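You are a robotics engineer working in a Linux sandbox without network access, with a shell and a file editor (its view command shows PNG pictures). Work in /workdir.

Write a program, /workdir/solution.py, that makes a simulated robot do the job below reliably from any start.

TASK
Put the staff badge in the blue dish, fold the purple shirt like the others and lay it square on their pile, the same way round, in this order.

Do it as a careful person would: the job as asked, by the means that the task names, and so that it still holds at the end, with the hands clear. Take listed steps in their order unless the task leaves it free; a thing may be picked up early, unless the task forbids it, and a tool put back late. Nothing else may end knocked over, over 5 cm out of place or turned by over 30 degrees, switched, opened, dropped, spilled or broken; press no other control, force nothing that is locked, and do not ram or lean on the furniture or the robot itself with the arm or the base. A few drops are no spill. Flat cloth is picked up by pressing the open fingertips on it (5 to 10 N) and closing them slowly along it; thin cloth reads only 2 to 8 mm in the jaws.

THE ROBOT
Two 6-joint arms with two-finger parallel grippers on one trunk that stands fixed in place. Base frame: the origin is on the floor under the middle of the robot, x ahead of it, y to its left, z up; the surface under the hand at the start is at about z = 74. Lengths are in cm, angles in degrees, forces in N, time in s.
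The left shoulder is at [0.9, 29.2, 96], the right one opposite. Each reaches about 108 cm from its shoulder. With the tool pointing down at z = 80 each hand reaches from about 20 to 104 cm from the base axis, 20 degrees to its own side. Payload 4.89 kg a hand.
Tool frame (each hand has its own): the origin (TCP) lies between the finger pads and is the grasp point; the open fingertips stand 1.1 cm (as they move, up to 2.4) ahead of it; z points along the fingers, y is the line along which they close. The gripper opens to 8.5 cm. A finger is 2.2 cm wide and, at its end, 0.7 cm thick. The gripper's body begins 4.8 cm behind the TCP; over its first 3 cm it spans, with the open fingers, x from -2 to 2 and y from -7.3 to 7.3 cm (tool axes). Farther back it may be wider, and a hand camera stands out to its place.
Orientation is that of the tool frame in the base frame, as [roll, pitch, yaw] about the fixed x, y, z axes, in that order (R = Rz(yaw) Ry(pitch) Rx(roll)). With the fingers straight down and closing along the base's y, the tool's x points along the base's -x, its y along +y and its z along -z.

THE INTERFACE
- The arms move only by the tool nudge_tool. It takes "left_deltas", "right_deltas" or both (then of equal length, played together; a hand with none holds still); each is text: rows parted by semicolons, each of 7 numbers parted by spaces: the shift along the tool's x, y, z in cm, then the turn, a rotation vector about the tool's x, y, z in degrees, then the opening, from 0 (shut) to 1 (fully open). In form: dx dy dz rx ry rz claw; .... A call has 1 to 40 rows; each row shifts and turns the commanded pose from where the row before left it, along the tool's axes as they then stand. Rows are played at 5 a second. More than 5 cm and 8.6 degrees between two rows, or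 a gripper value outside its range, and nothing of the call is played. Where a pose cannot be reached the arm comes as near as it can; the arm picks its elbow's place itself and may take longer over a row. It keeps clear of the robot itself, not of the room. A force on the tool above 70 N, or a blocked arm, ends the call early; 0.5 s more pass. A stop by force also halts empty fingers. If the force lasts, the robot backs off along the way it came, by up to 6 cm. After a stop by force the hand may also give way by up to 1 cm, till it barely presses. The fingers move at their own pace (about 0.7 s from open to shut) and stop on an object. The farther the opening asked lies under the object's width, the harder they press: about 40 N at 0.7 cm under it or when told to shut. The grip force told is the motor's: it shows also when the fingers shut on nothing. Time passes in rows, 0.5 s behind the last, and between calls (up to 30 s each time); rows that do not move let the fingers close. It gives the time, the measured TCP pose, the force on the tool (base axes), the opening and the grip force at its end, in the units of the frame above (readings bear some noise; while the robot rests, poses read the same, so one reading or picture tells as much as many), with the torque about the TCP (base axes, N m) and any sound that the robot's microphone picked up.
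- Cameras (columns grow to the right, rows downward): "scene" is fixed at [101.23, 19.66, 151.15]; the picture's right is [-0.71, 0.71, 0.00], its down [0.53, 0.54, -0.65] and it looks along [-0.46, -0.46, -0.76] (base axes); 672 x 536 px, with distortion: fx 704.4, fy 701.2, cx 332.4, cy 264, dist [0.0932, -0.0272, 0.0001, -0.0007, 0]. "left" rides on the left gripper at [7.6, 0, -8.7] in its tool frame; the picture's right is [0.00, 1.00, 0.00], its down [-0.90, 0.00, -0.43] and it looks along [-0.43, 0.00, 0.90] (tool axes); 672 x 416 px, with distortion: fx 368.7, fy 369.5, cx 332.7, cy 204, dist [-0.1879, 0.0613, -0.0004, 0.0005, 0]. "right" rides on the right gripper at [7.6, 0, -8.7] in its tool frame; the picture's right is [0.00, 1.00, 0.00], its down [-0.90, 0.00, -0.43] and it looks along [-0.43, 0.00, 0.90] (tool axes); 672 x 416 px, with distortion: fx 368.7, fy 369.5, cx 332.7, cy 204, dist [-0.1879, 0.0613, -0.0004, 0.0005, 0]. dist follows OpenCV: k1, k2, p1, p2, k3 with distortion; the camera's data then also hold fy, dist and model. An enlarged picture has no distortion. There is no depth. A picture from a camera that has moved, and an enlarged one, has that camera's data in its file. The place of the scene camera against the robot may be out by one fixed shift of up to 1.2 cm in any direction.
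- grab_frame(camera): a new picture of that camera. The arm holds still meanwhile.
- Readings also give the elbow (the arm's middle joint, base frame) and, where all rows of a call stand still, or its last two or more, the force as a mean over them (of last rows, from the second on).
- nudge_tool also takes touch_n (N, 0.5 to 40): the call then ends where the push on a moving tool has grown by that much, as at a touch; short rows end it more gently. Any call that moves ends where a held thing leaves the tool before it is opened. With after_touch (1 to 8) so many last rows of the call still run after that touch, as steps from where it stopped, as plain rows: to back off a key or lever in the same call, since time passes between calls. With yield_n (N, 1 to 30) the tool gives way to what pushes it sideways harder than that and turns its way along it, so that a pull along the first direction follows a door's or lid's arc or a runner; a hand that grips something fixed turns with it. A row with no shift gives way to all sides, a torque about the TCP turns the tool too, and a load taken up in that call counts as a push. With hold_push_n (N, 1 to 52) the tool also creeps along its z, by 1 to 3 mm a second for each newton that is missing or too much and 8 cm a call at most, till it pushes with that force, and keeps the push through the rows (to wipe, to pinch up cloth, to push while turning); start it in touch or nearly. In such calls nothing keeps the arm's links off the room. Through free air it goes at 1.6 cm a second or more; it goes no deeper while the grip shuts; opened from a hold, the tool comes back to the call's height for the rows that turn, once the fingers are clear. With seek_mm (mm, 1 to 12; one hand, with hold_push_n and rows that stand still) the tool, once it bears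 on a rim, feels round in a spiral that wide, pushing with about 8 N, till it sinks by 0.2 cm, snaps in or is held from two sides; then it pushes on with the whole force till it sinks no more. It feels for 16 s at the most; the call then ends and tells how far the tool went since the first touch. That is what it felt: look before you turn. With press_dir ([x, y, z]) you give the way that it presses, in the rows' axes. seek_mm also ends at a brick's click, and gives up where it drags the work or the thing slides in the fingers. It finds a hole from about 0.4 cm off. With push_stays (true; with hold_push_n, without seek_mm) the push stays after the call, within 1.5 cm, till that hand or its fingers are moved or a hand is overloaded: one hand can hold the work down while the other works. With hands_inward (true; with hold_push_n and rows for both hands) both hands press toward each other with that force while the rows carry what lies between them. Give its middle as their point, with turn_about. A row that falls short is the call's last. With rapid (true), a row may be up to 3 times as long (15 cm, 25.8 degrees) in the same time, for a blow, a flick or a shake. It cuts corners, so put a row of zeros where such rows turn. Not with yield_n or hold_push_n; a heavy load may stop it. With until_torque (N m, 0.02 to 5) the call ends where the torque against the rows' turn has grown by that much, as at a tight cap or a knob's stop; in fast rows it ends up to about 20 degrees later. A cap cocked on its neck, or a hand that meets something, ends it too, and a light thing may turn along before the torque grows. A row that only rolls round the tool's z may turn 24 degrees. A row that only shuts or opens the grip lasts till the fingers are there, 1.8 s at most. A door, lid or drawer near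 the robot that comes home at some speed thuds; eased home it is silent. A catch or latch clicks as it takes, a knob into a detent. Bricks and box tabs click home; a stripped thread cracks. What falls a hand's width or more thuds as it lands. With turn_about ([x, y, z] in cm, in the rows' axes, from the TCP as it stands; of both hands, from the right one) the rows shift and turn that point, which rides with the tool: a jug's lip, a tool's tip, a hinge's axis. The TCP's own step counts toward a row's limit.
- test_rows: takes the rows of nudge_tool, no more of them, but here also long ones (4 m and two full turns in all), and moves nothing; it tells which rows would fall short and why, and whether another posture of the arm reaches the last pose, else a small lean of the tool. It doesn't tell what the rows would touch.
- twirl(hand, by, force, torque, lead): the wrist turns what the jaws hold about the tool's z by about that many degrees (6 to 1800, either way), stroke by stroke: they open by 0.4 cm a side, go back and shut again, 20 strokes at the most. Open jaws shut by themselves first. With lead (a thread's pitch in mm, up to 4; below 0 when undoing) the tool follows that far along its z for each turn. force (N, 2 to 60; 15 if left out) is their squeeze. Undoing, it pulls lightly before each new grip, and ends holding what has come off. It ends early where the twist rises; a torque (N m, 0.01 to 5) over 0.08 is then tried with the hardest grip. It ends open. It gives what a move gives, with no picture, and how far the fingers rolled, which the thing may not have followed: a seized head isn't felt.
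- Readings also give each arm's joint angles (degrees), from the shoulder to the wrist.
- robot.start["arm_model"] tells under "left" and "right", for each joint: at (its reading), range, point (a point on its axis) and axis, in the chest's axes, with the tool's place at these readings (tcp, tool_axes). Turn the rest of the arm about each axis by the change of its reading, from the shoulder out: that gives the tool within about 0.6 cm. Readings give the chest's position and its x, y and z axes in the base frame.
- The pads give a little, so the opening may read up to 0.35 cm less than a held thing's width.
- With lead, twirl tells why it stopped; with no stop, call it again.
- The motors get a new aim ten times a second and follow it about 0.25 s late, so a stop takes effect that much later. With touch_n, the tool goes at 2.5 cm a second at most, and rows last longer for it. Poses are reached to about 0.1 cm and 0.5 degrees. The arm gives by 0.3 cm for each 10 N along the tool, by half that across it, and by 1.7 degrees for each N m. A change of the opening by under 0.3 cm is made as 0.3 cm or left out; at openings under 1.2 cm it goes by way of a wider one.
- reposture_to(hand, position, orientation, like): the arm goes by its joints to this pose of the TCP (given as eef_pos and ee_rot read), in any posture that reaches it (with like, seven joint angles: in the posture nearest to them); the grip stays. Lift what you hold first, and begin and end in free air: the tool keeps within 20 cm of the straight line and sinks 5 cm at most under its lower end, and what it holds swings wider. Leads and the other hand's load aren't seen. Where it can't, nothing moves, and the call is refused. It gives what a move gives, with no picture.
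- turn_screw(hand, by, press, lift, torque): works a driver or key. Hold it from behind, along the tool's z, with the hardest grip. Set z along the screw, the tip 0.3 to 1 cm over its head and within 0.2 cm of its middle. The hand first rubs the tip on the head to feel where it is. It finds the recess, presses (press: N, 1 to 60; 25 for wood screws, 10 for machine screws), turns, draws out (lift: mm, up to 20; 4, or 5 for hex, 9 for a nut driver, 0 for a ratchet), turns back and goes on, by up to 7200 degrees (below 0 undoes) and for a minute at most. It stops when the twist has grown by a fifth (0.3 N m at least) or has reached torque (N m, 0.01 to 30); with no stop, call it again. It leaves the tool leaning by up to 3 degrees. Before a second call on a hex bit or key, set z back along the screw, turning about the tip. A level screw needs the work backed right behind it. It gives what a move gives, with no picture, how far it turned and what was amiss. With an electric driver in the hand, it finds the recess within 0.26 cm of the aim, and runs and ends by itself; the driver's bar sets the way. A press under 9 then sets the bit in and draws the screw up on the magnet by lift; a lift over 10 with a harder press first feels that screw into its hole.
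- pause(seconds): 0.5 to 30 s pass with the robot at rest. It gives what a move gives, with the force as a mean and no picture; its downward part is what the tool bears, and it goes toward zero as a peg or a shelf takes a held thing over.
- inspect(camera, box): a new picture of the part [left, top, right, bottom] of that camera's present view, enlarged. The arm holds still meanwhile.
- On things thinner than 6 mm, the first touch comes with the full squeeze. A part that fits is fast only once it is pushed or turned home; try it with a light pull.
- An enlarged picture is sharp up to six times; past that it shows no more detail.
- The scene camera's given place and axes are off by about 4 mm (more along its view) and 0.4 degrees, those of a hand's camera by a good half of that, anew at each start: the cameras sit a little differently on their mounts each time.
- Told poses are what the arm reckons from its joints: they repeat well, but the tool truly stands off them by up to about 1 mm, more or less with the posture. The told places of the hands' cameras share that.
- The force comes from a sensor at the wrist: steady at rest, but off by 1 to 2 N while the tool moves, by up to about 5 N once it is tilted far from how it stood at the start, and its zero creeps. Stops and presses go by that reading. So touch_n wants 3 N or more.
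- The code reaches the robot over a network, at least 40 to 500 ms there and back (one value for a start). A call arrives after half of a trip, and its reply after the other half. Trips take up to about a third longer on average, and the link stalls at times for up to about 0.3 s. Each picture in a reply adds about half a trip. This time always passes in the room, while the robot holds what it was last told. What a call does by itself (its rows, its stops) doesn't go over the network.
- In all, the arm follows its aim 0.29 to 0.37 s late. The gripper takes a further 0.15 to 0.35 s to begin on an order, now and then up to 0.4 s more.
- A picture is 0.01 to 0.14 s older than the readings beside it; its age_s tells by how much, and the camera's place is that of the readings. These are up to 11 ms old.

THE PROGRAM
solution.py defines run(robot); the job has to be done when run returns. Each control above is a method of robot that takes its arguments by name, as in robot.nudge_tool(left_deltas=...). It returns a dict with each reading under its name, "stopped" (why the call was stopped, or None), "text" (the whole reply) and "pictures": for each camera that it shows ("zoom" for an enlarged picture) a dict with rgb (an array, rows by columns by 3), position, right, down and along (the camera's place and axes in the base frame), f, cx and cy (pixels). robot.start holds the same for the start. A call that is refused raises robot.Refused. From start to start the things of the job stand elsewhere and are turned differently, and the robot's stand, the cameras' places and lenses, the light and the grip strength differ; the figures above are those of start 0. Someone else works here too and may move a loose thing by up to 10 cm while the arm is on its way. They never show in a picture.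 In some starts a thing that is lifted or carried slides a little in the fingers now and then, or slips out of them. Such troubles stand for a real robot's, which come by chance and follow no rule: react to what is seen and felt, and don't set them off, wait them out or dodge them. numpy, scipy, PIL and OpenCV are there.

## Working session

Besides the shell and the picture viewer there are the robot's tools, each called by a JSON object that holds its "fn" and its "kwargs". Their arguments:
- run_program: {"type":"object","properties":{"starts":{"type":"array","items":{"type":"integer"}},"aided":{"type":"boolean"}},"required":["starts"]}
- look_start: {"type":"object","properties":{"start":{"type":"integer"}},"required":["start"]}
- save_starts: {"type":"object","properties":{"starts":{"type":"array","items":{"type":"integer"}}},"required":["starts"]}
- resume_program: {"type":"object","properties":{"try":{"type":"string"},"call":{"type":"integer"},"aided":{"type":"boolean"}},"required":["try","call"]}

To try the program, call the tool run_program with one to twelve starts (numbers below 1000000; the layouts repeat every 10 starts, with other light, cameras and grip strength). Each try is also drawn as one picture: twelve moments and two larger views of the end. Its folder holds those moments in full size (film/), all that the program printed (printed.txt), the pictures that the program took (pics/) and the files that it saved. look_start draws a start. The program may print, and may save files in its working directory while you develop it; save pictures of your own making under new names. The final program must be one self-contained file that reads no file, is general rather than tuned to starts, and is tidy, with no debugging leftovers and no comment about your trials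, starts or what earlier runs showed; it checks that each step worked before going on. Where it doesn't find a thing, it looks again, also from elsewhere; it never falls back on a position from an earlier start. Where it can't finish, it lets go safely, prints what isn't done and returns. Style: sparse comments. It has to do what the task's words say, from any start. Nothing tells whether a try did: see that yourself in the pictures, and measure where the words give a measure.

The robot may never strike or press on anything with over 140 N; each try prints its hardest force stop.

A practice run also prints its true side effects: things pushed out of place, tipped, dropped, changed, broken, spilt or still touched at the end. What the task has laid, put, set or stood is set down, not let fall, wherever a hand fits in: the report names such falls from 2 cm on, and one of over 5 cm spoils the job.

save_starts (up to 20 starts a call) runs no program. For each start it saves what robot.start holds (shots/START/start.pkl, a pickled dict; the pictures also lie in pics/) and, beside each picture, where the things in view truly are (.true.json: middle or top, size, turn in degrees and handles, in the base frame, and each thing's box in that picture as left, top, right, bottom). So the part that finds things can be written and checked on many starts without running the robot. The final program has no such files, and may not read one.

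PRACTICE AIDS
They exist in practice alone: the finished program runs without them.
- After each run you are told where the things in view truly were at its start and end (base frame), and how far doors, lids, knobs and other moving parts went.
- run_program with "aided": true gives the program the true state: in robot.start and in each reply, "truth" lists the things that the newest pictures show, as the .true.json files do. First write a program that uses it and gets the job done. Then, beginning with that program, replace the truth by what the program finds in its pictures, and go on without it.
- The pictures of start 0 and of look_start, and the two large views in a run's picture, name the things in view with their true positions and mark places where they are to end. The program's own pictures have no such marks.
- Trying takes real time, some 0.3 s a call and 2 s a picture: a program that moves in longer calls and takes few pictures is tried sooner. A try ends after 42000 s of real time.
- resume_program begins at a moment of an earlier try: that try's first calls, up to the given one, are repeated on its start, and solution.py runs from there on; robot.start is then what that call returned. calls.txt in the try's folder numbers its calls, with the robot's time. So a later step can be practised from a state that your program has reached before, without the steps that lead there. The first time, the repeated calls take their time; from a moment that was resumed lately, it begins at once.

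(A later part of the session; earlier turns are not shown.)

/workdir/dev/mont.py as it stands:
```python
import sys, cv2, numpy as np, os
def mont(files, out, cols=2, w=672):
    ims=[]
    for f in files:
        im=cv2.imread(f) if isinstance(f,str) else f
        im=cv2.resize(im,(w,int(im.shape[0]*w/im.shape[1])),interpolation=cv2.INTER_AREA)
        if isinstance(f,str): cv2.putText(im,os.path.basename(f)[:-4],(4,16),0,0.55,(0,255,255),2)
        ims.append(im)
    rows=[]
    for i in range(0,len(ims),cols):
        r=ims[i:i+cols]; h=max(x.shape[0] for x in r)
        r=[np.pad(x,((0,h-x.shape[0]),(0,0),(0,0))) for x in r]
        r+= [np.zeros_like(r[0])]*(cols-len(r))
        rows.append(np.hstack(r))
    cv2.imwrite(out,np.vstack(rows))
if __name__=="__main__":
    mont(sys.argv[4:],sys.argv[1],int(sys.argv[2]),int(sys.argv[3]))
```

```bash
cd /workdir/dev; cat st2.py; cat fin.py; ls ../runs/024_start105/pics; cat ../runs/024_start105/calls.txt | cut -c1-150 | tail -50
```

```text
import sys,glob,re
from cam import *
from mont import mont
OFF={0:(0,0),1:(0,0),5:(0,0),2:(5,-5),7:(5,-5),3:(5,-15),4:(0,-10),6:(0,-10),8:(0,-10),9:(0,-10)}
# st2.py run starts cam idx,idx cols width [raw | x0 x1 y0 y1 z]
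ims=[]
for n in sys.argv[2].split(','):
    d='../runs/%s_start%s'%(sys.argv[1],n); n=int(n); ox,oy=OFF[n%10]
    fs=sorted(glob.glob(d+'/pics/*_%s.png'%sys.argv[3]))
    for k in sys.argv[4].split(','):
        f=fs[int(k)]
        if len(sys.argv)==8: im=cv2.imread(f)
        else:
            b=list(map(float,sys.argv[7:12])) if len(sys.argv)>8 else [50,105,-50,22,75]
            im=ortho(load(f),b[4],b[0]+ox,b[1]+ox,b[2]+oy,b[3]+oy,9)[:,:,::-1].copy()
        cv2.putText(im,"%d %s"%(n,f[-13:-4]),(30,40),0,1,(0,255,255),2)
        ims.append(im)
mont(ims,'../tmp/m.png',int(sys.argv[5]),int(sys.argv[6]))
import sys,glob
from cam import *
from mont import mont
OFF={0:(0,0),1:(0,0),5:(0,0),2:(5,-5),7:(5,-5),3:(5,-15),4:(0,-10),6:(0,-10),8:(0,-10),9:(0,-10)}
ims=[]
for d in sorted(glob.glob('../runs/%s_start*'%sys.argv[1])):
    n=int(d.split('start')[-1]); ox,oy=OFF[n%10]
    f=sorted(glob.glob(d+'/pics/*_left.png'))[-2]
    im=ortho(load(f),80.5,54+ox,104+ox,5+oy,55+oy,9)[:,:,::-1].copy()
    cv2.putText(im,str(n),(30,40),0,1,(0,255,255),2)
    ims.append(im)
mont(ims,'../tmp/m.png',int(sys.argv[2]) if len(sys.argv)>2 else 4,450)
000_left.json
000_left.png
000_right.json
000_right.png
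000_scene.json
000_scene.png
002_left.json
002_left.png
003_right.json
003_right.png
013_left.json
013_left.png
018_right.json
018_right.png
025_right.json
025_right.png
032_right.json
032_right.png
035_right.json
035_right.png
046_left.json
046_left.png
048_left.json
048_left.png
050_left.json
050_left.png
053_left.json
053_left.png
055_left.json
055_left.png
057_left.json
057_left.png
060_left.json
060_left.png
062_left.json
062_left.png
064_left.json
064_left.png
067_left.json
067_left.png
069_left.json
069_left.png
071_left.json
071_left.png
074_left.json
074_left.png
076_left.json
076_left.png
078_left.json
078_left.png
21 41.6 s nudge_tool
22 43.8 s nudge_tool
23 45.3 s nudge_tool
24 47.2 s nudge_tool
25 47.4 s grab_frame
26 51.8 s nudge_tool
27 52.0 s grab_frame
28 55.0 s nudge_tool
29 57.4 s nudge_tool
30 59.7 s nudge_tool
31 61.5 s nudge_tool
32 63.9 s nudge_tool
33 66.7 s nudge_tool
34 69.2 s nudge_tool
35 69.3 s grab_frame
36 70.9 s nudge_tool
37 71.1 s grab_frame
38 72.7 s nudge_tool
39 72.9 s grab_frame
40 75.7 s nudge_tool
41 75.9 s grab_frame
42 77.5 s nudge_tool
43 77.6 s grab_frame
44 79.2 s nudge_tool
45 79.4 s grab_frame
46 82.2 s nudge_tool
47 82.4 s grab_frame
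48 84.0 s nudge_tool
49 84.2 s grab_frame
50 85.8 s nudge_tool
51 86.1 s grab_frame
52 88.9 s nudge_tool
53 89.1 s grab_frame
54 90.7 s nudge_tool
55 90.9 s grab_frame
56 92.4 s nudge_tool
57 92.6 s grab_frame
58 95.5 s nudge_tool
59 95.6 s grab_frame
60 97.2 s nudge_tool
61 97.4 s grab_frame
62 99.0 s nudge_tool
63 99.1 s grab_frame
64 101.5 s nudge_tool
65 103.6 s nudge_tool
66 105.7 s nudge_tool
67 107.1 s nudge_tool
68 109.2 s nudge_tool
69 111.3 s nudge_tool
70 113.1 s nudge_tool
```

View /workdir/runs/024_start105/film.png

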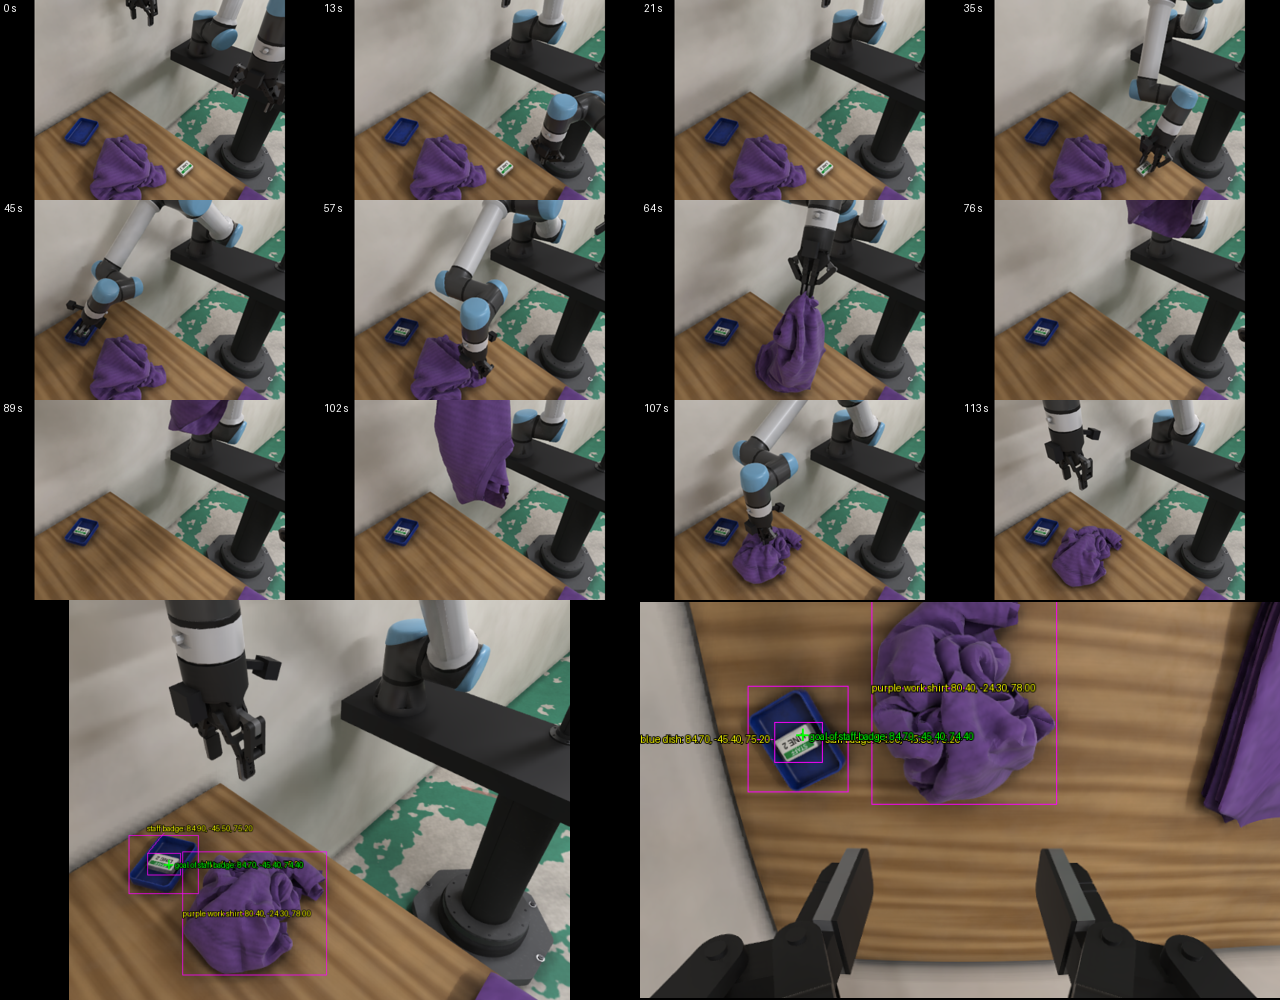

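```bash
cd /workdir/dev; python3 st2.py 024 105 left 3,4,5,6,7,8,9,10,11,12,13,14,15,16,17 3 600 raw; cp ../tmp/m.png ../tmp/m1.png; python3 st2.py 024 100,101,102,103,104,106,107,108,109,110,113 left -1 4 450 54 104 5 55 80.5
```

```text
(no output)
```

View /workdir/tmp/m1.png

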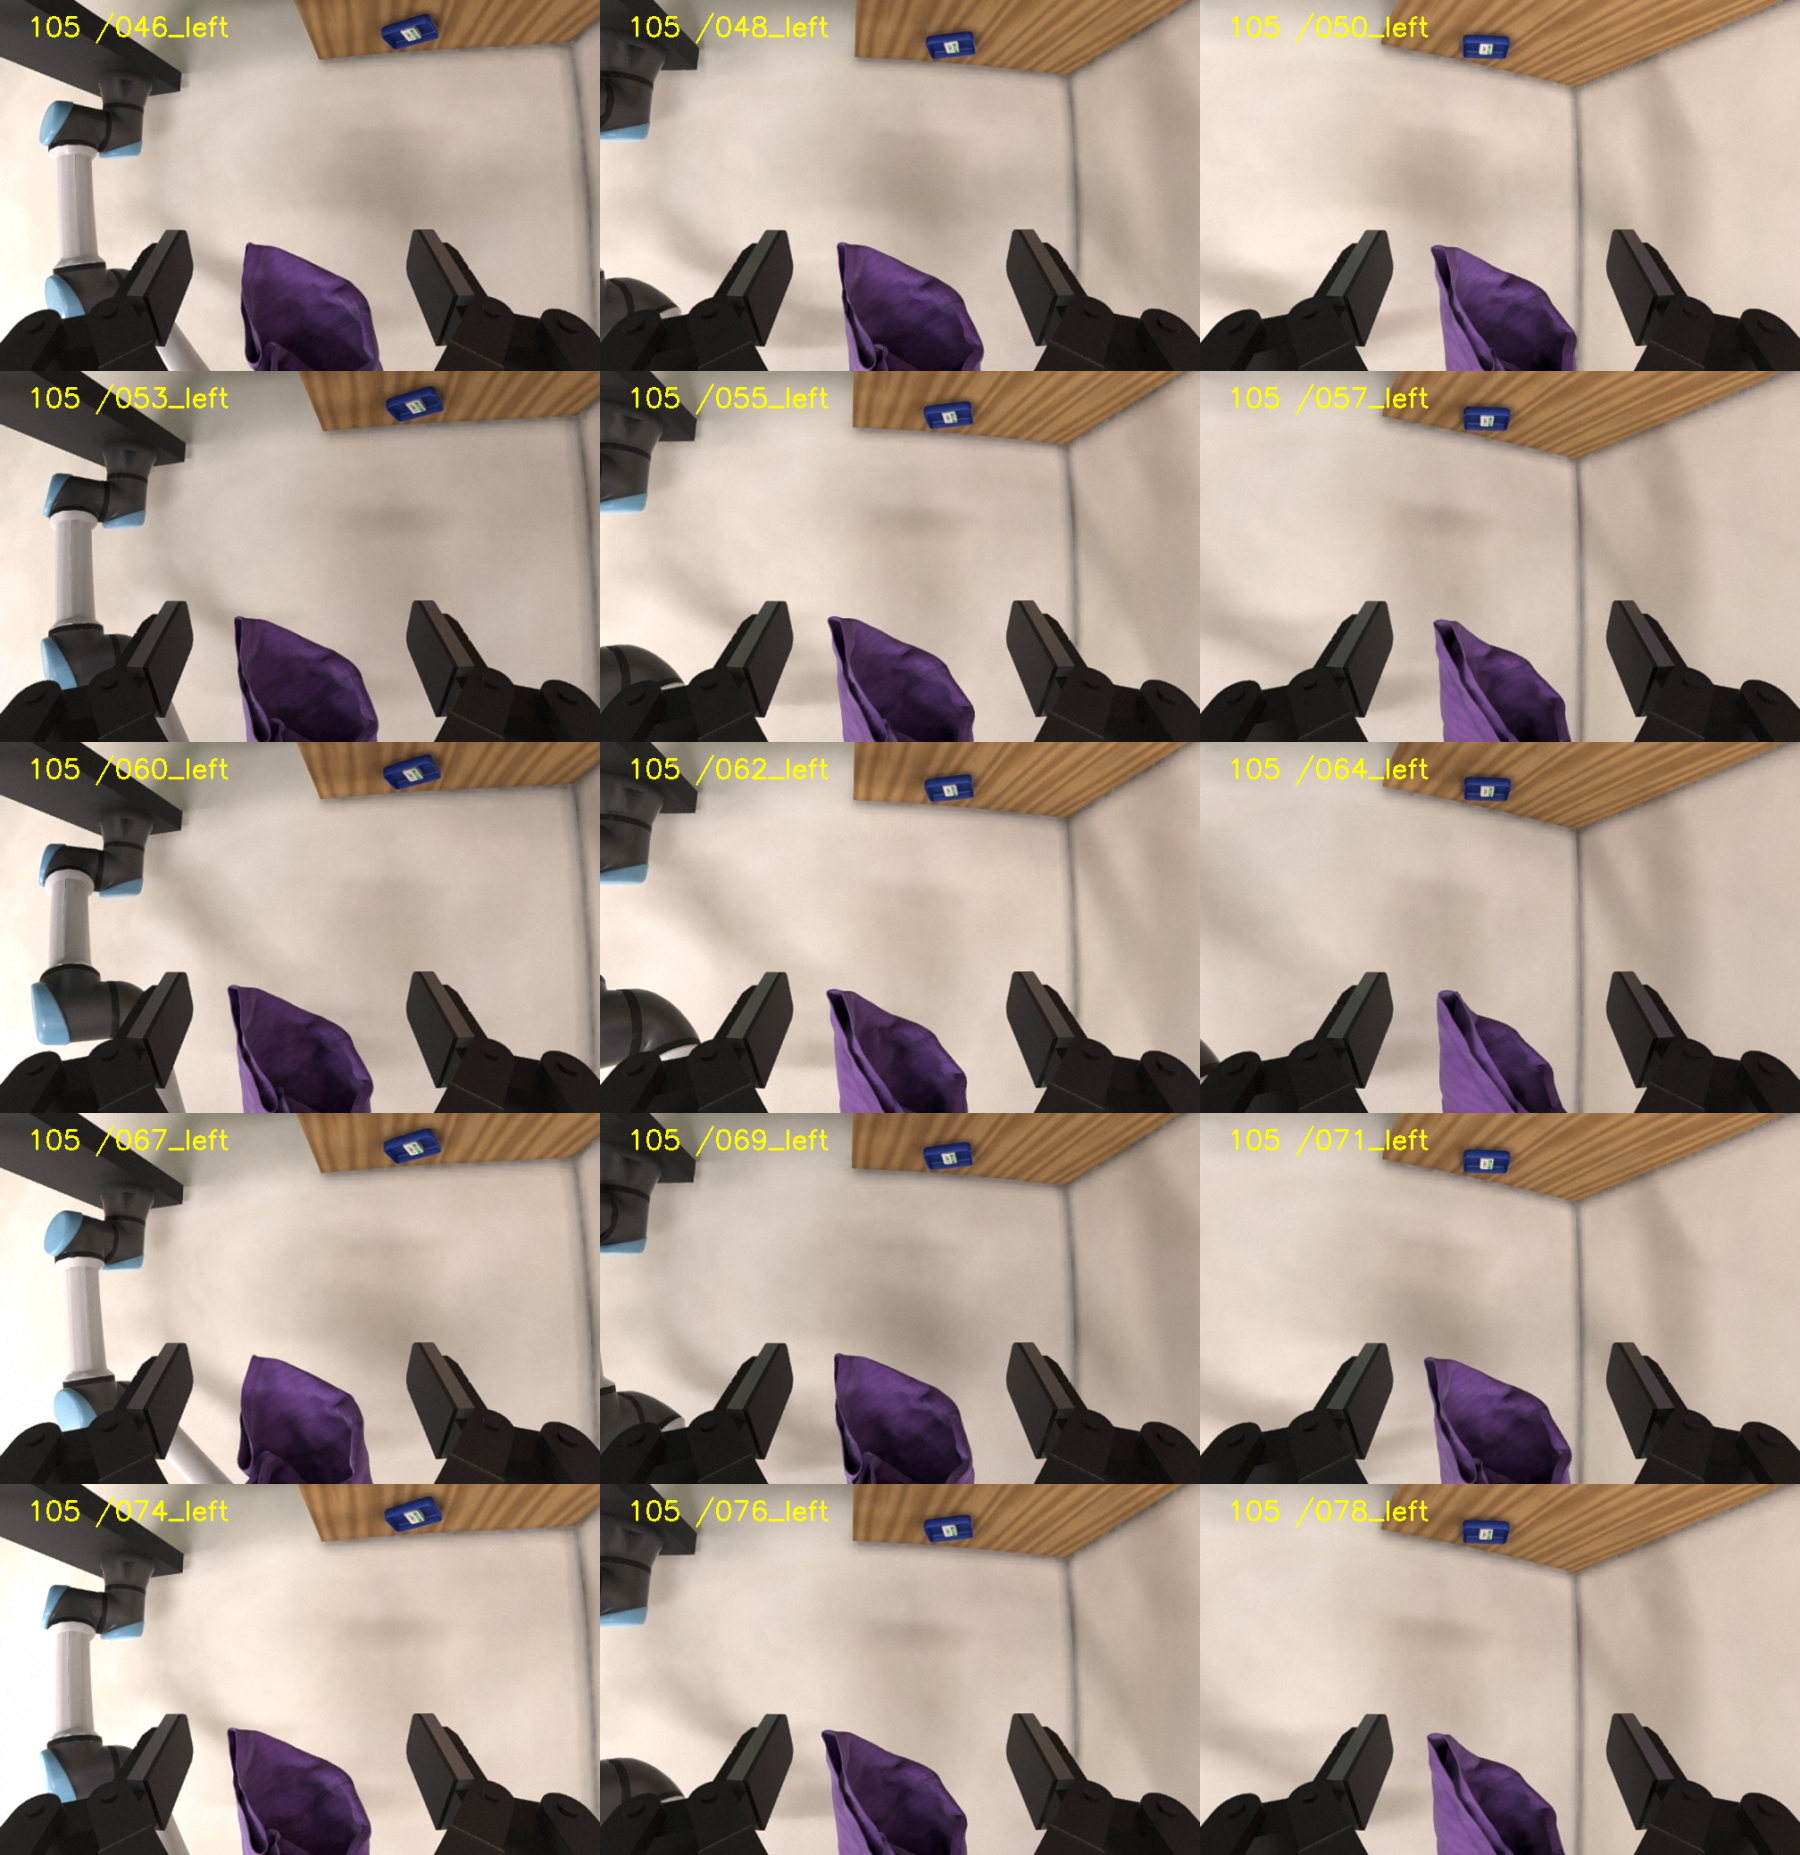

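View /workdir/tmp/m.png

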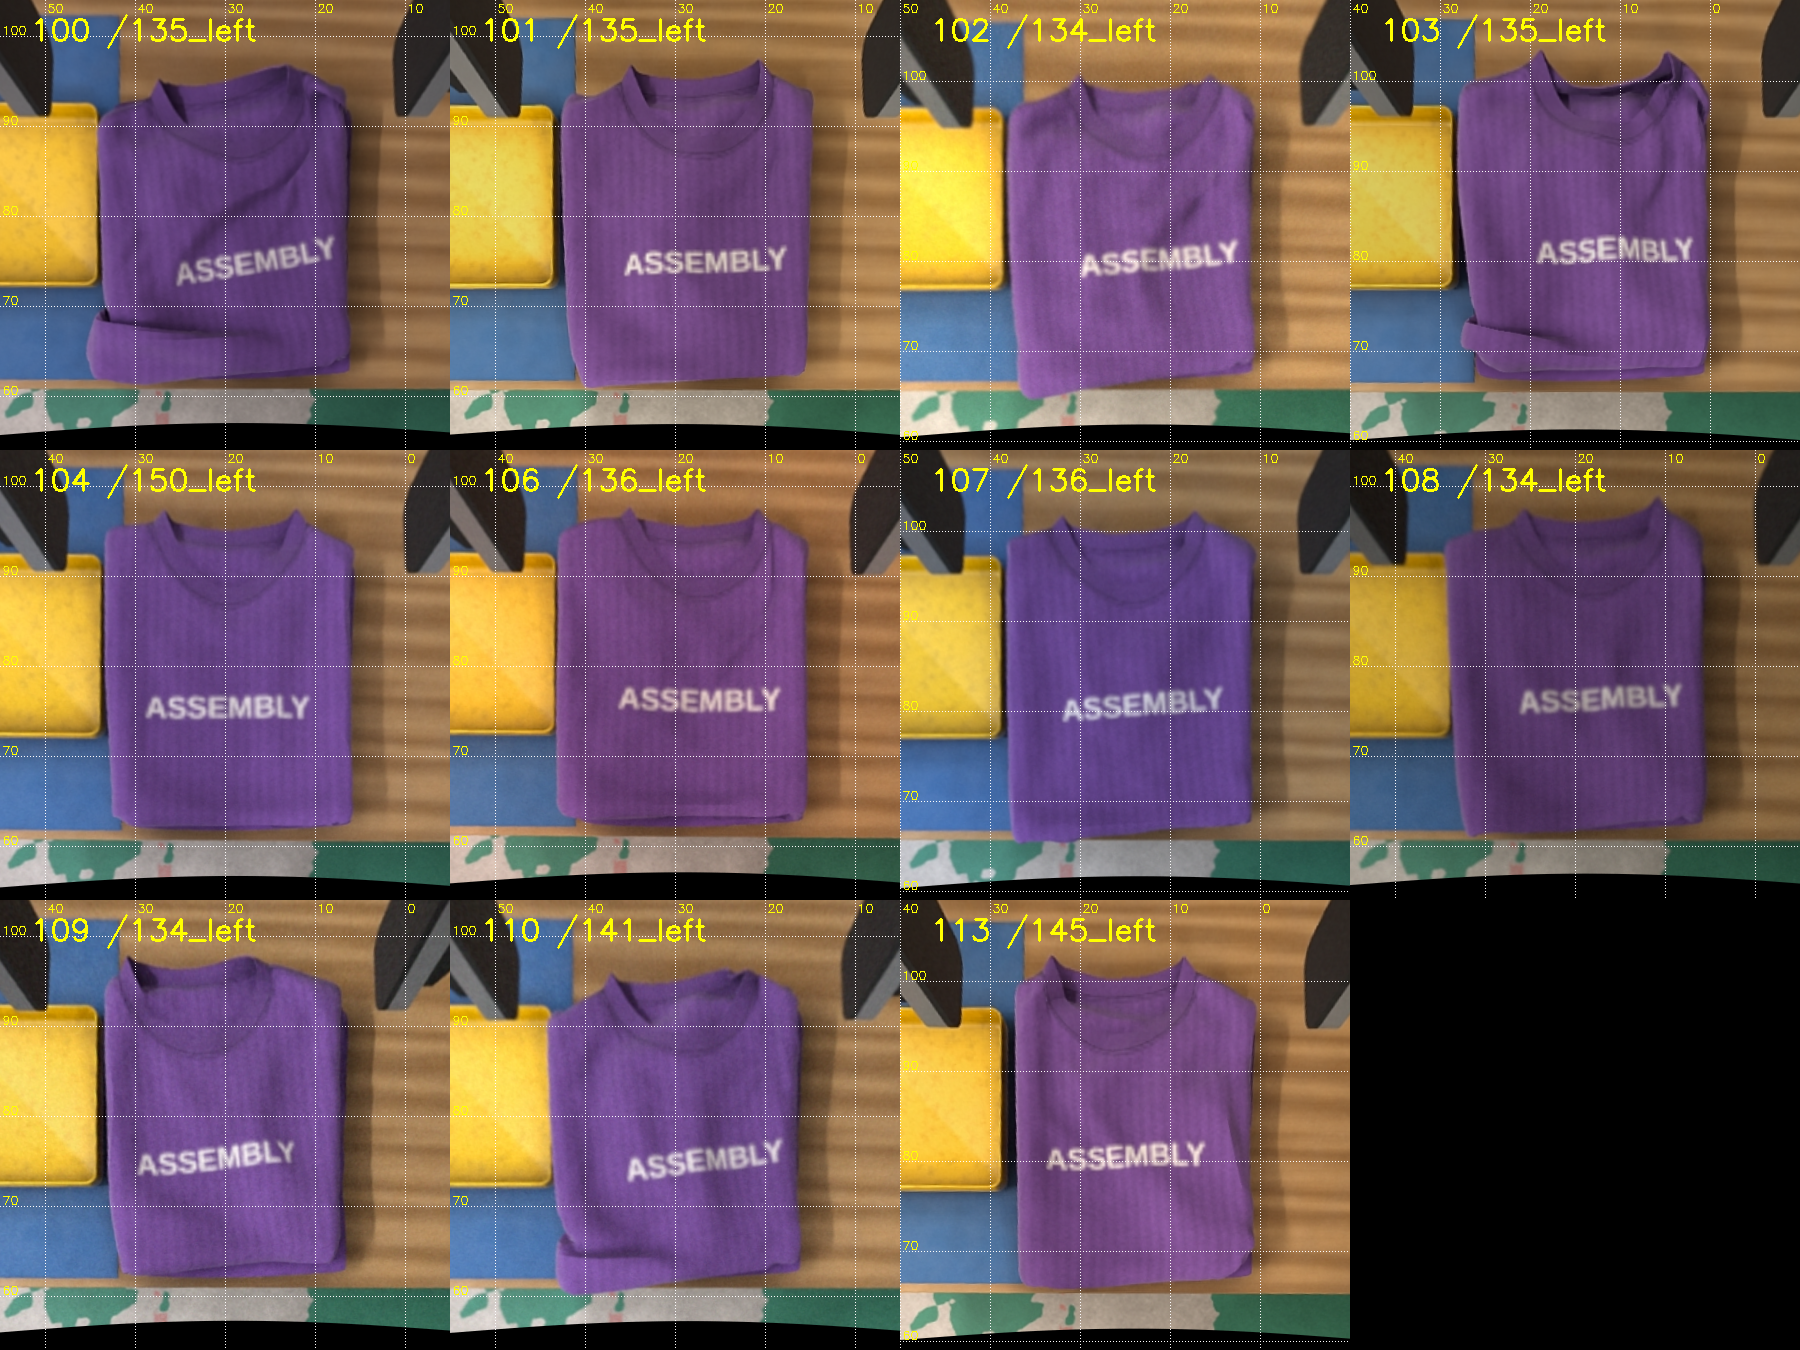

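```bash
cd /workdir/dev; python3 st2.py 024 100,101,102,103,104,106,107,108,109,110,113 right -1 4 450 50 102 -38 18 76; cp ../tmp/m.png ../tmp/m1.png;  python3 st2.py 024 100,101,102,103,104,106,107,108,109,110,113 right -2 4 450 50 102 -42 18 75
```

```text
(no output)
```

View /workdir/tmp/m1.png

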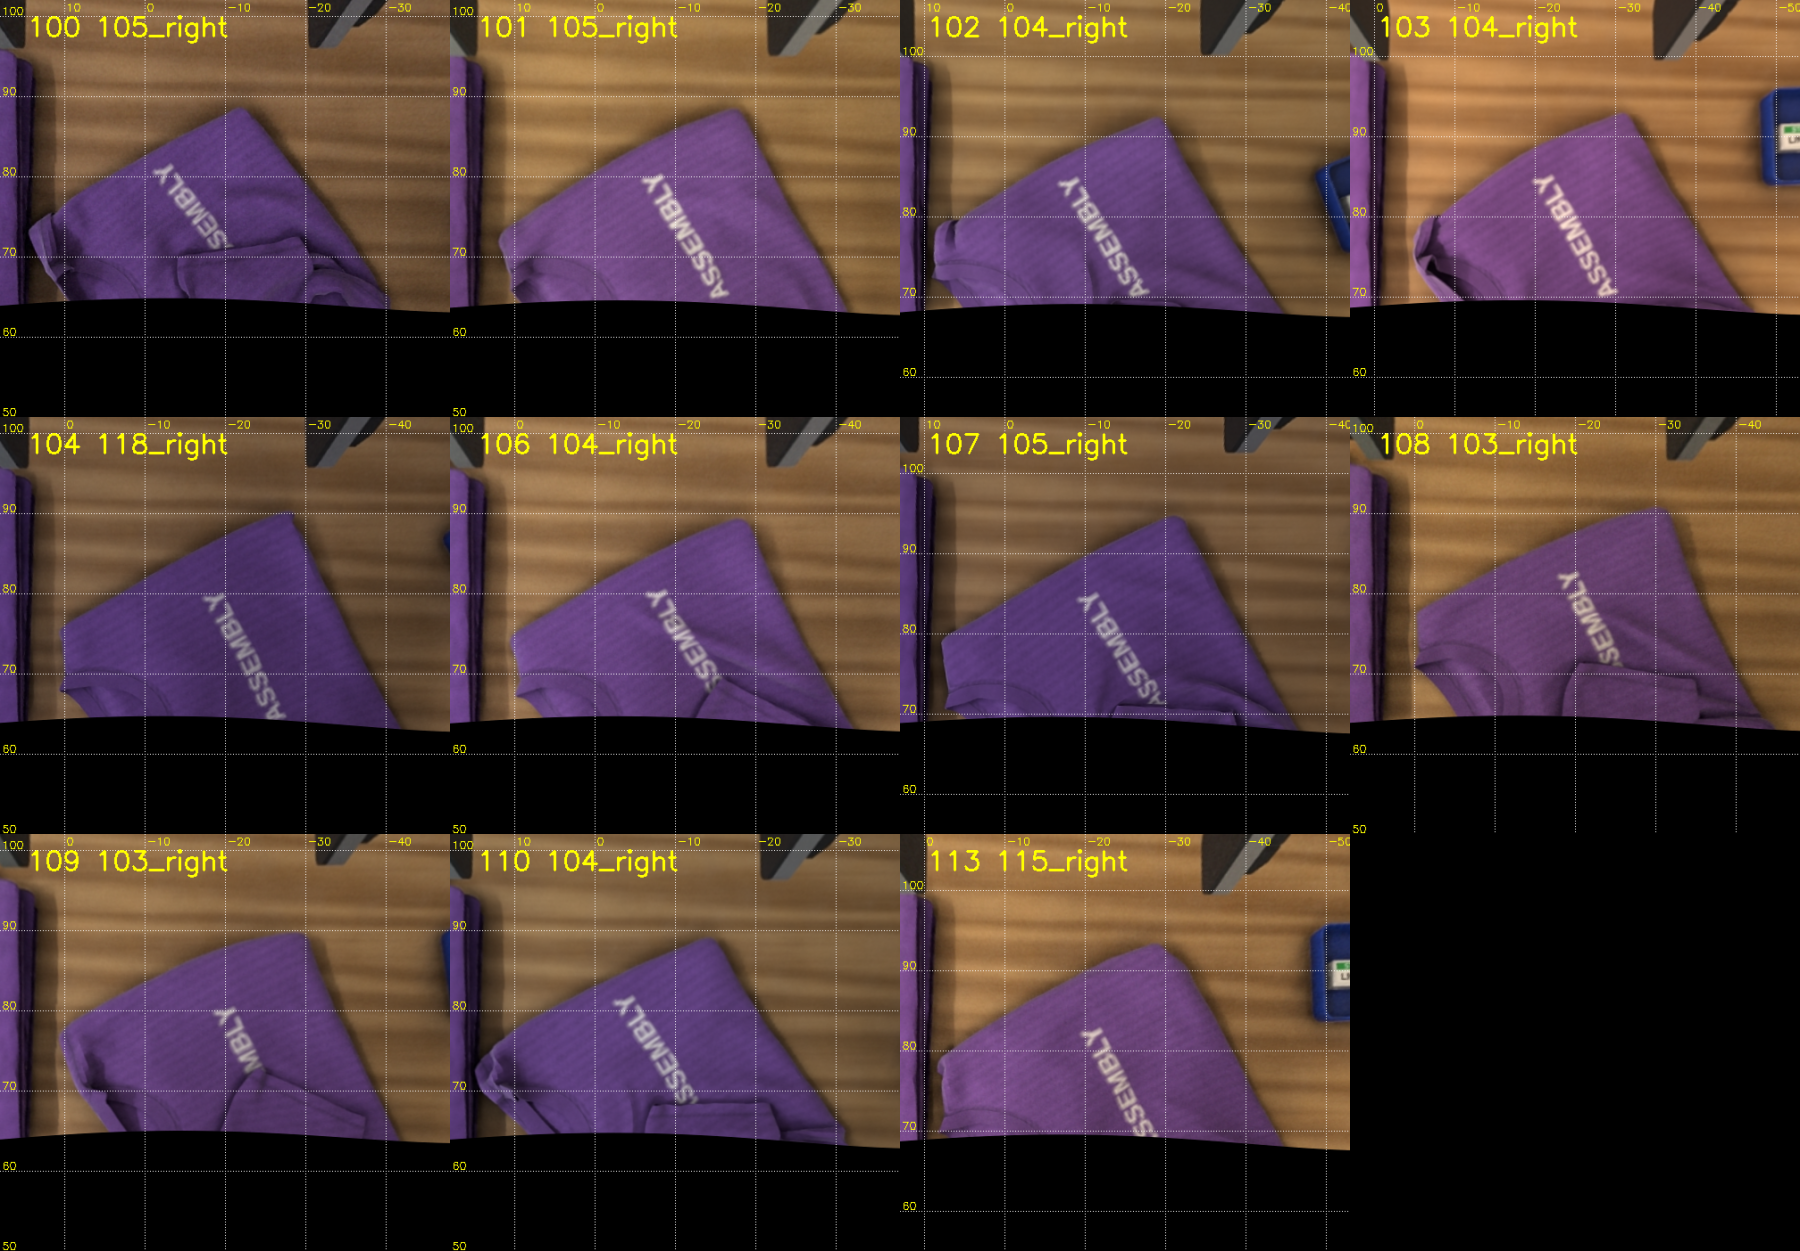

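View /workdir/tmp/m.png

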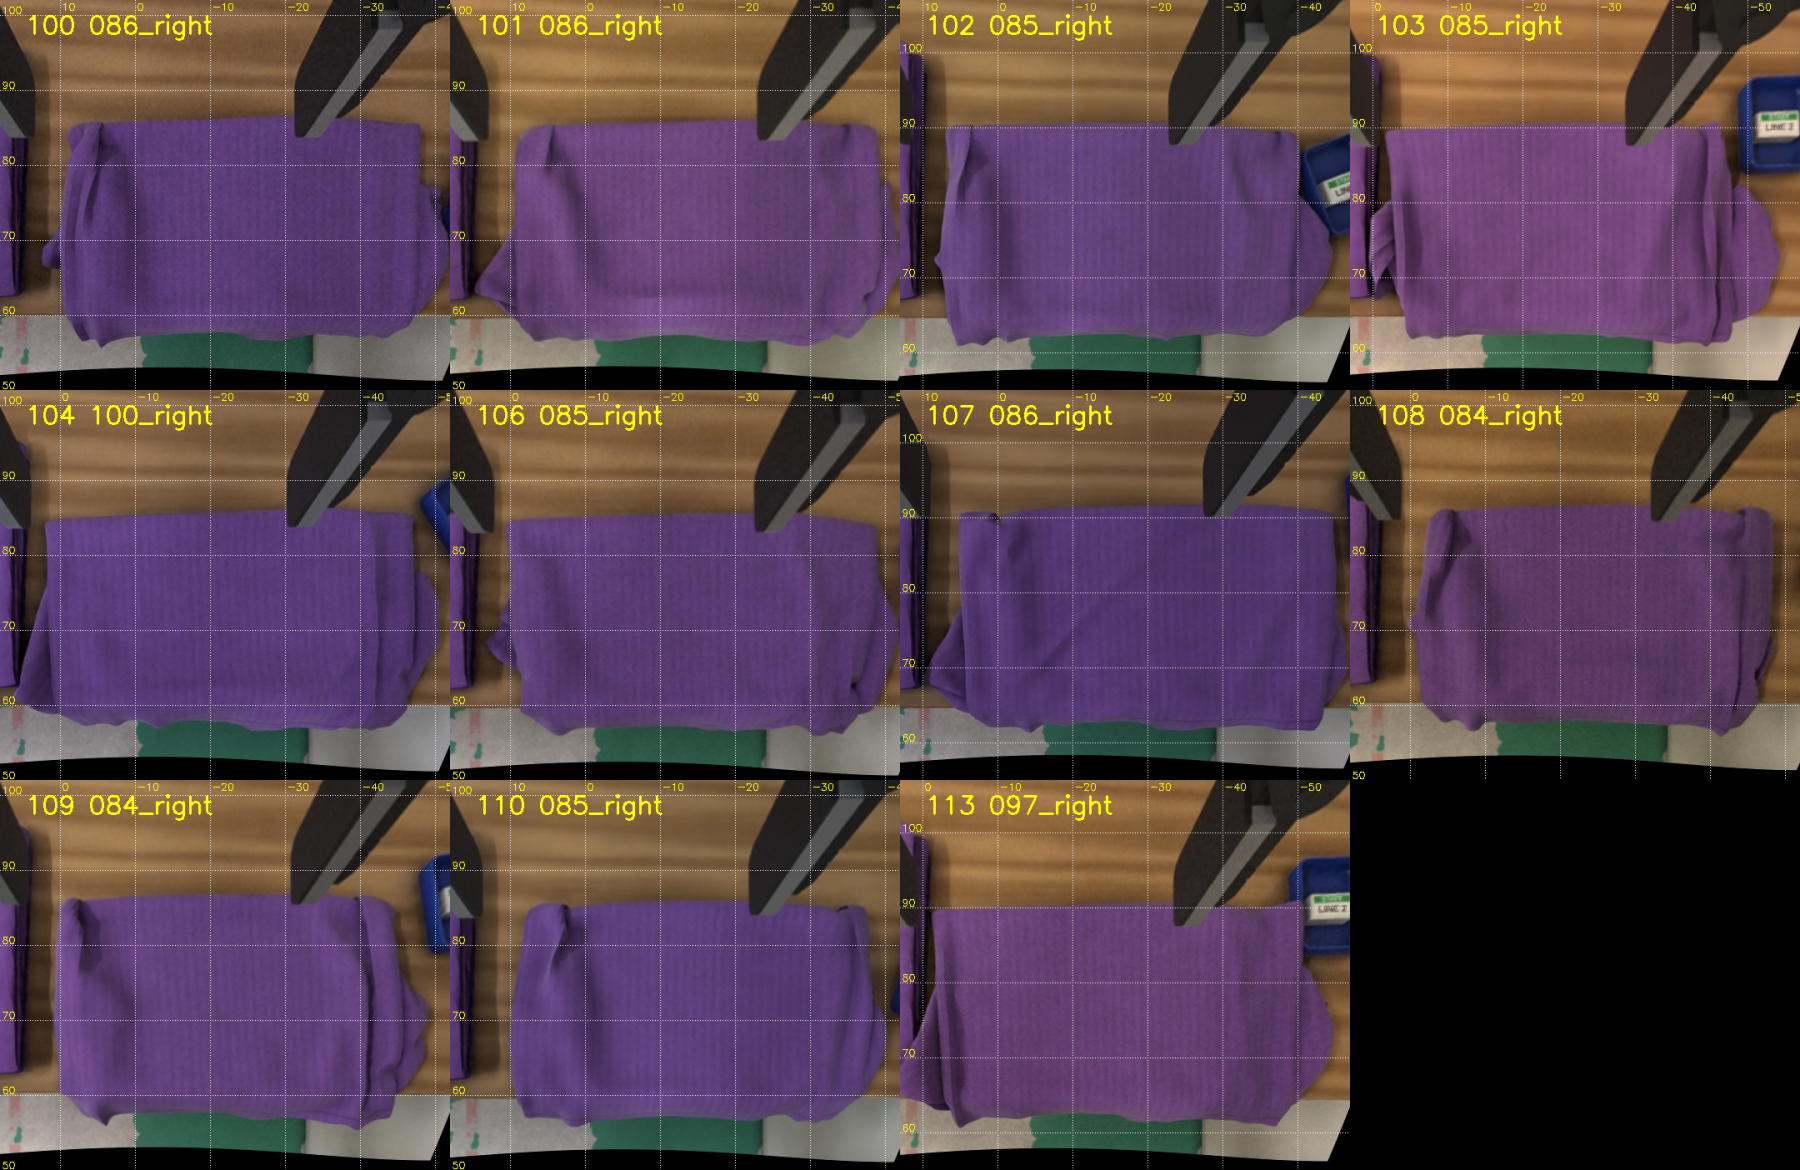

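```bash
cd /workdir/dev; diff job_v023.py job_v024.py | grep -v note | head -150 | cut -c1-170; for d in ../runs/023_start8[02]; do ls $d/pics | grep png | tr '\n' ' '; echo; done
```

```text
49a50,51
>     lane = None  # the y along which the shirt is spread
> 
94c96
<         self.width_wanted, self.length_wanted = self.pile.short + 0.8, self.pile.long + 1.2
---
>         self.width_wanted, self.length_wanted = self.pile.short + 0.8, self.pile.long + 0.9
190c192,193
<             seen = next(filter(None, (find_dish(self.look(c), self.table, self.bench()) for c in ("left", "scene"))), None)
---
>             sightings = (find_dish(self.look(c), self.table, self.bench()) for c in ("left", "scene"))
>             seen = next(filter(None, sightings), None)
203c206,207
<         self.go({"right": (self.pos["right"] + 4 * UP,), "step": 2}, {"right": (*gaze(r, vec(*seen.mid, self.table), 27), JAW)})
---
>         self.go({"right": (self.pos["right"] + 4 * UP,), "step": 2},
>                 {"right": (*gaze(r, vec(*seen.mid, self.table), 27), JAW)})
240c244,245
<         self.go({h: (p + 12 * UP, r, w) for h, (p, r, w) in low.items()}, {h: (p + 3 * UP,) for h, (p, _, _) in low.items()})
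---
>         self.go({h: (p + 12 * UP, r, w) for h, (p, r, w) in low.items()},
>                 {h: (p + 3 * UP,) for h, (p, _, _) in low.items()})
290c295,296
<         self.go({"left": (p - 11 * r[:, 2] - 8 * along(end.heading), r, JAW)}, {"left": (p - 11 * r[:, 2] - 2 * along(end.heading),)})
---
>         self.go({"left": (p - 11 * r[:, 2] - 8 * along(end.heading), r, JAW)},
>                 {"left": (p - 11 * r[:, 2] - 2 * along(end.heading),)})
306,307c312,314
<         """A leg for both hands, their fingertips side by side; z counts from the table, and the left is lower by drop."""
<         return {h: tips(vec(x, self.lane + SIDE[h] * half, self.table + z - SIDE[h] * drop / 2), rots[h]) for h in HANDS} | leg
---
>         """A leg for both hands side by side; z counts from the table, and the left is lower by drop."""
>         mid = vec(x, self.lane, self.table + z)
>         return {h: tips(mid + SIDE[h] * vec(0, half, -drop / 2), rots[h]) for h in HANDS} | leg
312c319
<             return self.clear(hand, *(tips(vec(x, self.lane + SIDE[hand] * half, self.table + z), r) for x, z, half in spots))
---
>             return self.clear(hand, *(self.pair(*spot, dict.fromkeys(HANDS, r))[hand] for spot in spots))
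331c338,339
<         self.carry(self.pair(e - 4, 58, half, rots), self.pair(e - 8, 56, half, rots, step=2), self.pair(e - 8, CUFF_TO_HEM, half, rots, step=3))
---
>         self.carry(self.pair(e - 4, 58, half, rots), self.pair(e - 8, 56, half, rots, step=2),
>                    self.pair(e - 8, CUFF_TO_HEM, half, rots, step=3))
362c370,371
<         self.go({h: (self.pos[h] + 0.5 * UP, None, 5.0) for h in HANDS}, {h: (self.pos[h] + 2 * UP,) for h in HANDS} | {"rows": 3},
---
>         self.go({h: (self.pos[h] + 0.5 * UP, None, 5.0) for h in HANDS},
>                 {h: (self.pos[h] + 2 * UP,) for h in HANDS} | {"rows": 3},
443c452,453
<         rots = self.leaning(60, [(e - 6, length, half), (e + 4, 68, half), (fold + 4.5, panel + 4, half), (e + 24, 46, half)], 90)
---
>         high = (e - 6, length), (e + 4, 68), (fold + 4.5, panel + 4), (e + 24, 46)
>         rots = self.leaning(60, [(x, z, half) for x, z in high], 90)
516c526
<         """Lifts the shirt by its side and drapes it chest up, the other side folded under; gives the crease's middle."""
---
>         """Drapes the shirt chest up from one side, the other side folded under; gives the crease's middle."""
522c532
<         body = grip + self.width_wanted / 2 + 4.4
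---
>         body = grip + self.width_wanted / 2 + 4.9
532,533c542,545
<         self.carry({"left": (self.pos["left"] + vec(0, -1, 5), held["left"] @ turn(UP, 30)), "right": (self.pos["right"] + vec(0, -1, 5),)},
<                    both(start + vec(0, -7, 20), 180, 75), both(rise, 165), both(path[0], SLANT), {"rows": 2}, step=4, most=6)
---
>         self.carry({"left": (self.pos["left"] + vec(0, -1, 5), held["left"] @ turn(UP, 30)),
>                     "right": (self.pos["right"] + vec(0, -1, 5),)},
>                    both(start + vec(0, -7, 20), 180, 75), both(rise, 165), both(path[0], SLANT), {"rows": 2},
>                    step=4, most=6)
535c547,548
<         self.carry(*(both(p, SLANT) for p in path[1:4]), *(both(p, SLANT, 90, unit(p - crease)) for p in path[4:-1]), step=3, most=8)
---
>         self.carry(*(both(p, SLANT) for p in path[1:4]),
>                    *(both(p, SLANT, 90, unit(p - crease)) for p in path[4:-1]), step=3, most=8)
541,545c554,558
<         """Shuts the jaws while each hand follows its outer finger, so that the inner one keeps all the layers pinned."""
<         for rest in (0.5, 0.0):
<             self.go({h: (self.pos[h] + 0.08 * UP + self.asked[h] * (1 - rest) / 2 * inward, None, self.asked[h] * rest)
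<                      for h in hands} | {"rows": 3})
<         self.take(self.robot.pause(seconds=0.5))
---
>         """Shuts the jaws while each hand follows its outer finger, so that the inner one keeps the layers pinned."""
>         for rest, rows in ((0.35, 4), (0.0, 2)):
>             self.go({h: (self.pos[h] + 0.1 * UP + self.asked[h] * (1 - rest) / 2 * inward, None, self.asked[h] * rest)
>                      for h in hands} | {"rows": rows})
>         self.go({}, {h: (self.pos[h] + 1.2 * UP,) for h in hands})
548c561
<         """Pinches both ends of the crease that lies about a point; gives how deep each hand holds it."""
---
>         """Pinches both ends of the crease that lies about a point; gives the grips' depths and the shirt's length."""
568,569c581
<                 self.go({h: (self.pos[h] + 0.8 * UP,) for h in thin},
<                         {h: (self.pos[h] + 0.8 * UP - 3 * inward, None, 6.0) for h in thin} | {"rows": 4})
---
>                 self.go({h: (self.pos[h] - 3 * inward, None, 6.0) for h in thin} | {"rows": 4})
571,572c583,584
<             poses = {h: self.rim_pinch(h, mid + spots[h] * along(SLANT) + rim(spots[h]) * inward, SLANT + 90, depths[h], SLANT, 8)
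<                      for h in thin}
---
>             poses = {h: self.rim_pinch(h, mid + spots[h] * along(SLANT) + rim(spots[h]) * inward,
>                                        SLANT + 90, depths[h], SLANT, 8) for h in thin}
582c594,596
<         return depths
---
>         shoulder = s[abs(t - rim(spots["left"]) - 2) < 0.5].max(initial=0) - fold
>         return depths, np.clip(shoulder + 0.6, self.pile.long - 2, self.pile.long + 2)
584c598
<     def fold_on_pile(self, depths):
---
>     def fold_on_pile(self, depths, length):
586c600
<         pile, width, held = self.pile, self.width_wanted, GRIP_DEPTH - 0.3
---
>         pile, width, held = self.pile, self.width_wanted, GRIP_DEPTH - 0.9
589,590c603,605
<         end = vec(*pile.mid, self.pile_top) + (span / 2 + 2.5 - pile.long / 2) * along(pile.yaw) - (width / 2 - held) * inward
<         body = width - held + 0.9
---
>         ahead = along(pile.yaw)
>         end = vec(*pile.mid, self.pile_top) + (span / 2 + 2.5 - length / 2) * ahead - (width / 2 - held) * inward
>         body = width - held + 0.65
593c608,609
<             spots = {h: mid + SIDE[h] * span / 2 * along(heading) + 0.6 * (depths[h] - GRIP_DEPTH) * slack for h in HANDS}
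---
>             spots = {h: mid + SIDE[h] * span / 2 * along(heading) + 0.6 * (depths[h] - GRIP_DEPTH) * slack
>                      for h in HANDS}
597,598c613,615
<         path = [(end + u * inward + z * UP + 1.6 * min(1, (z - 2) / 22) * along(pile.yaw), unit(max(0, body - z) * inward - z * UP))
<                 for u, z in drape(body, (width + SHIRT_WIDTH) / 2 - held - 1.7)]
---
>         path = [(end + u * inward + z * UP + 1.6 * min(1, (z - 2) / 22) * ahead,
>                  unit(max(0, body - z) * inward - z * UP))
>                 for u, z in drape(body, (width + SHIRT_WIDTH) / 2 - held - 1.8)]
602c619
<         self.carry({h: (self.pos[h] + 2 * back + 6 * UP,) for h in HANDS}, step=3.5)
---
>         self.carry({h: (self.pos[h] + 2 * back + 5 * UP,) for h in HANDS}, step=3.5)
609c626,627
<         self.carry(*(both(p, pile.yaw, *tilt, slack=slack) for (p, slack), tilt in zip(path[1:], tilts)), step=2.5, most=5)
---
>         self.carry(*(both(p, pile.yaw, *tilt, slack=slack) for (p, slack), tilt in zip(path[1:], tilts)),
>                    step=2.5, most=5)
643c661
<         self.fold_on_pile(self.take_crease(self.crease))
---
>         self.fold_on_pile(*self.take_crease(self.crease))
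648c666
<         high = [h for h in HANDS if self.holding(h) and self.tip(h)[2] > self.table + 10]
---
>         high = [h for h in HANDS if self.lane is not None and self.holding(h) and self.tip(h)[2] > self.table + 10]
000_left.png 000_right.png 000_scene.png 002_left.png 003_right.png 013_left.png 017_right.png 025_right.png 031_right.png 034_right.png 045_left.png 047_left.png 049_left.png 052_left.png 061_scene.png 068_left.png 069_right.png 081_left.png 085_right.png 091_scene.png 104_right.png 105_scene.png 114_scene.png 136_left.png 138_right.png 142_left.png 
000_left.png 000_right.png 000_scene.png 002_left.png 003_right.png 013_left.png 017_right.png 024_right.png 031_right.png 033_right.png 044_left.png 046_left.png 049_left.png 051_left.png 059_scene.png 066_left.png 067_right.png 080_left.png 083_right.png 090_scene.png 103_right.png 104_scene.png 113_scene.png 135_left.png 137_right.png 141_left.png 
```

```bash
cd /workdir/dev; python3 st2.py 023 80,82,83,84,85,86,87,88,89,93,96 right -2 4 450 50 102 -38 18 76; cp ../tmp/m.png ../tmp/m1.png; python3 st2.py 024 100,103,109,110,104,113 right -1 3 600 raw
```

```text
(no output)
```

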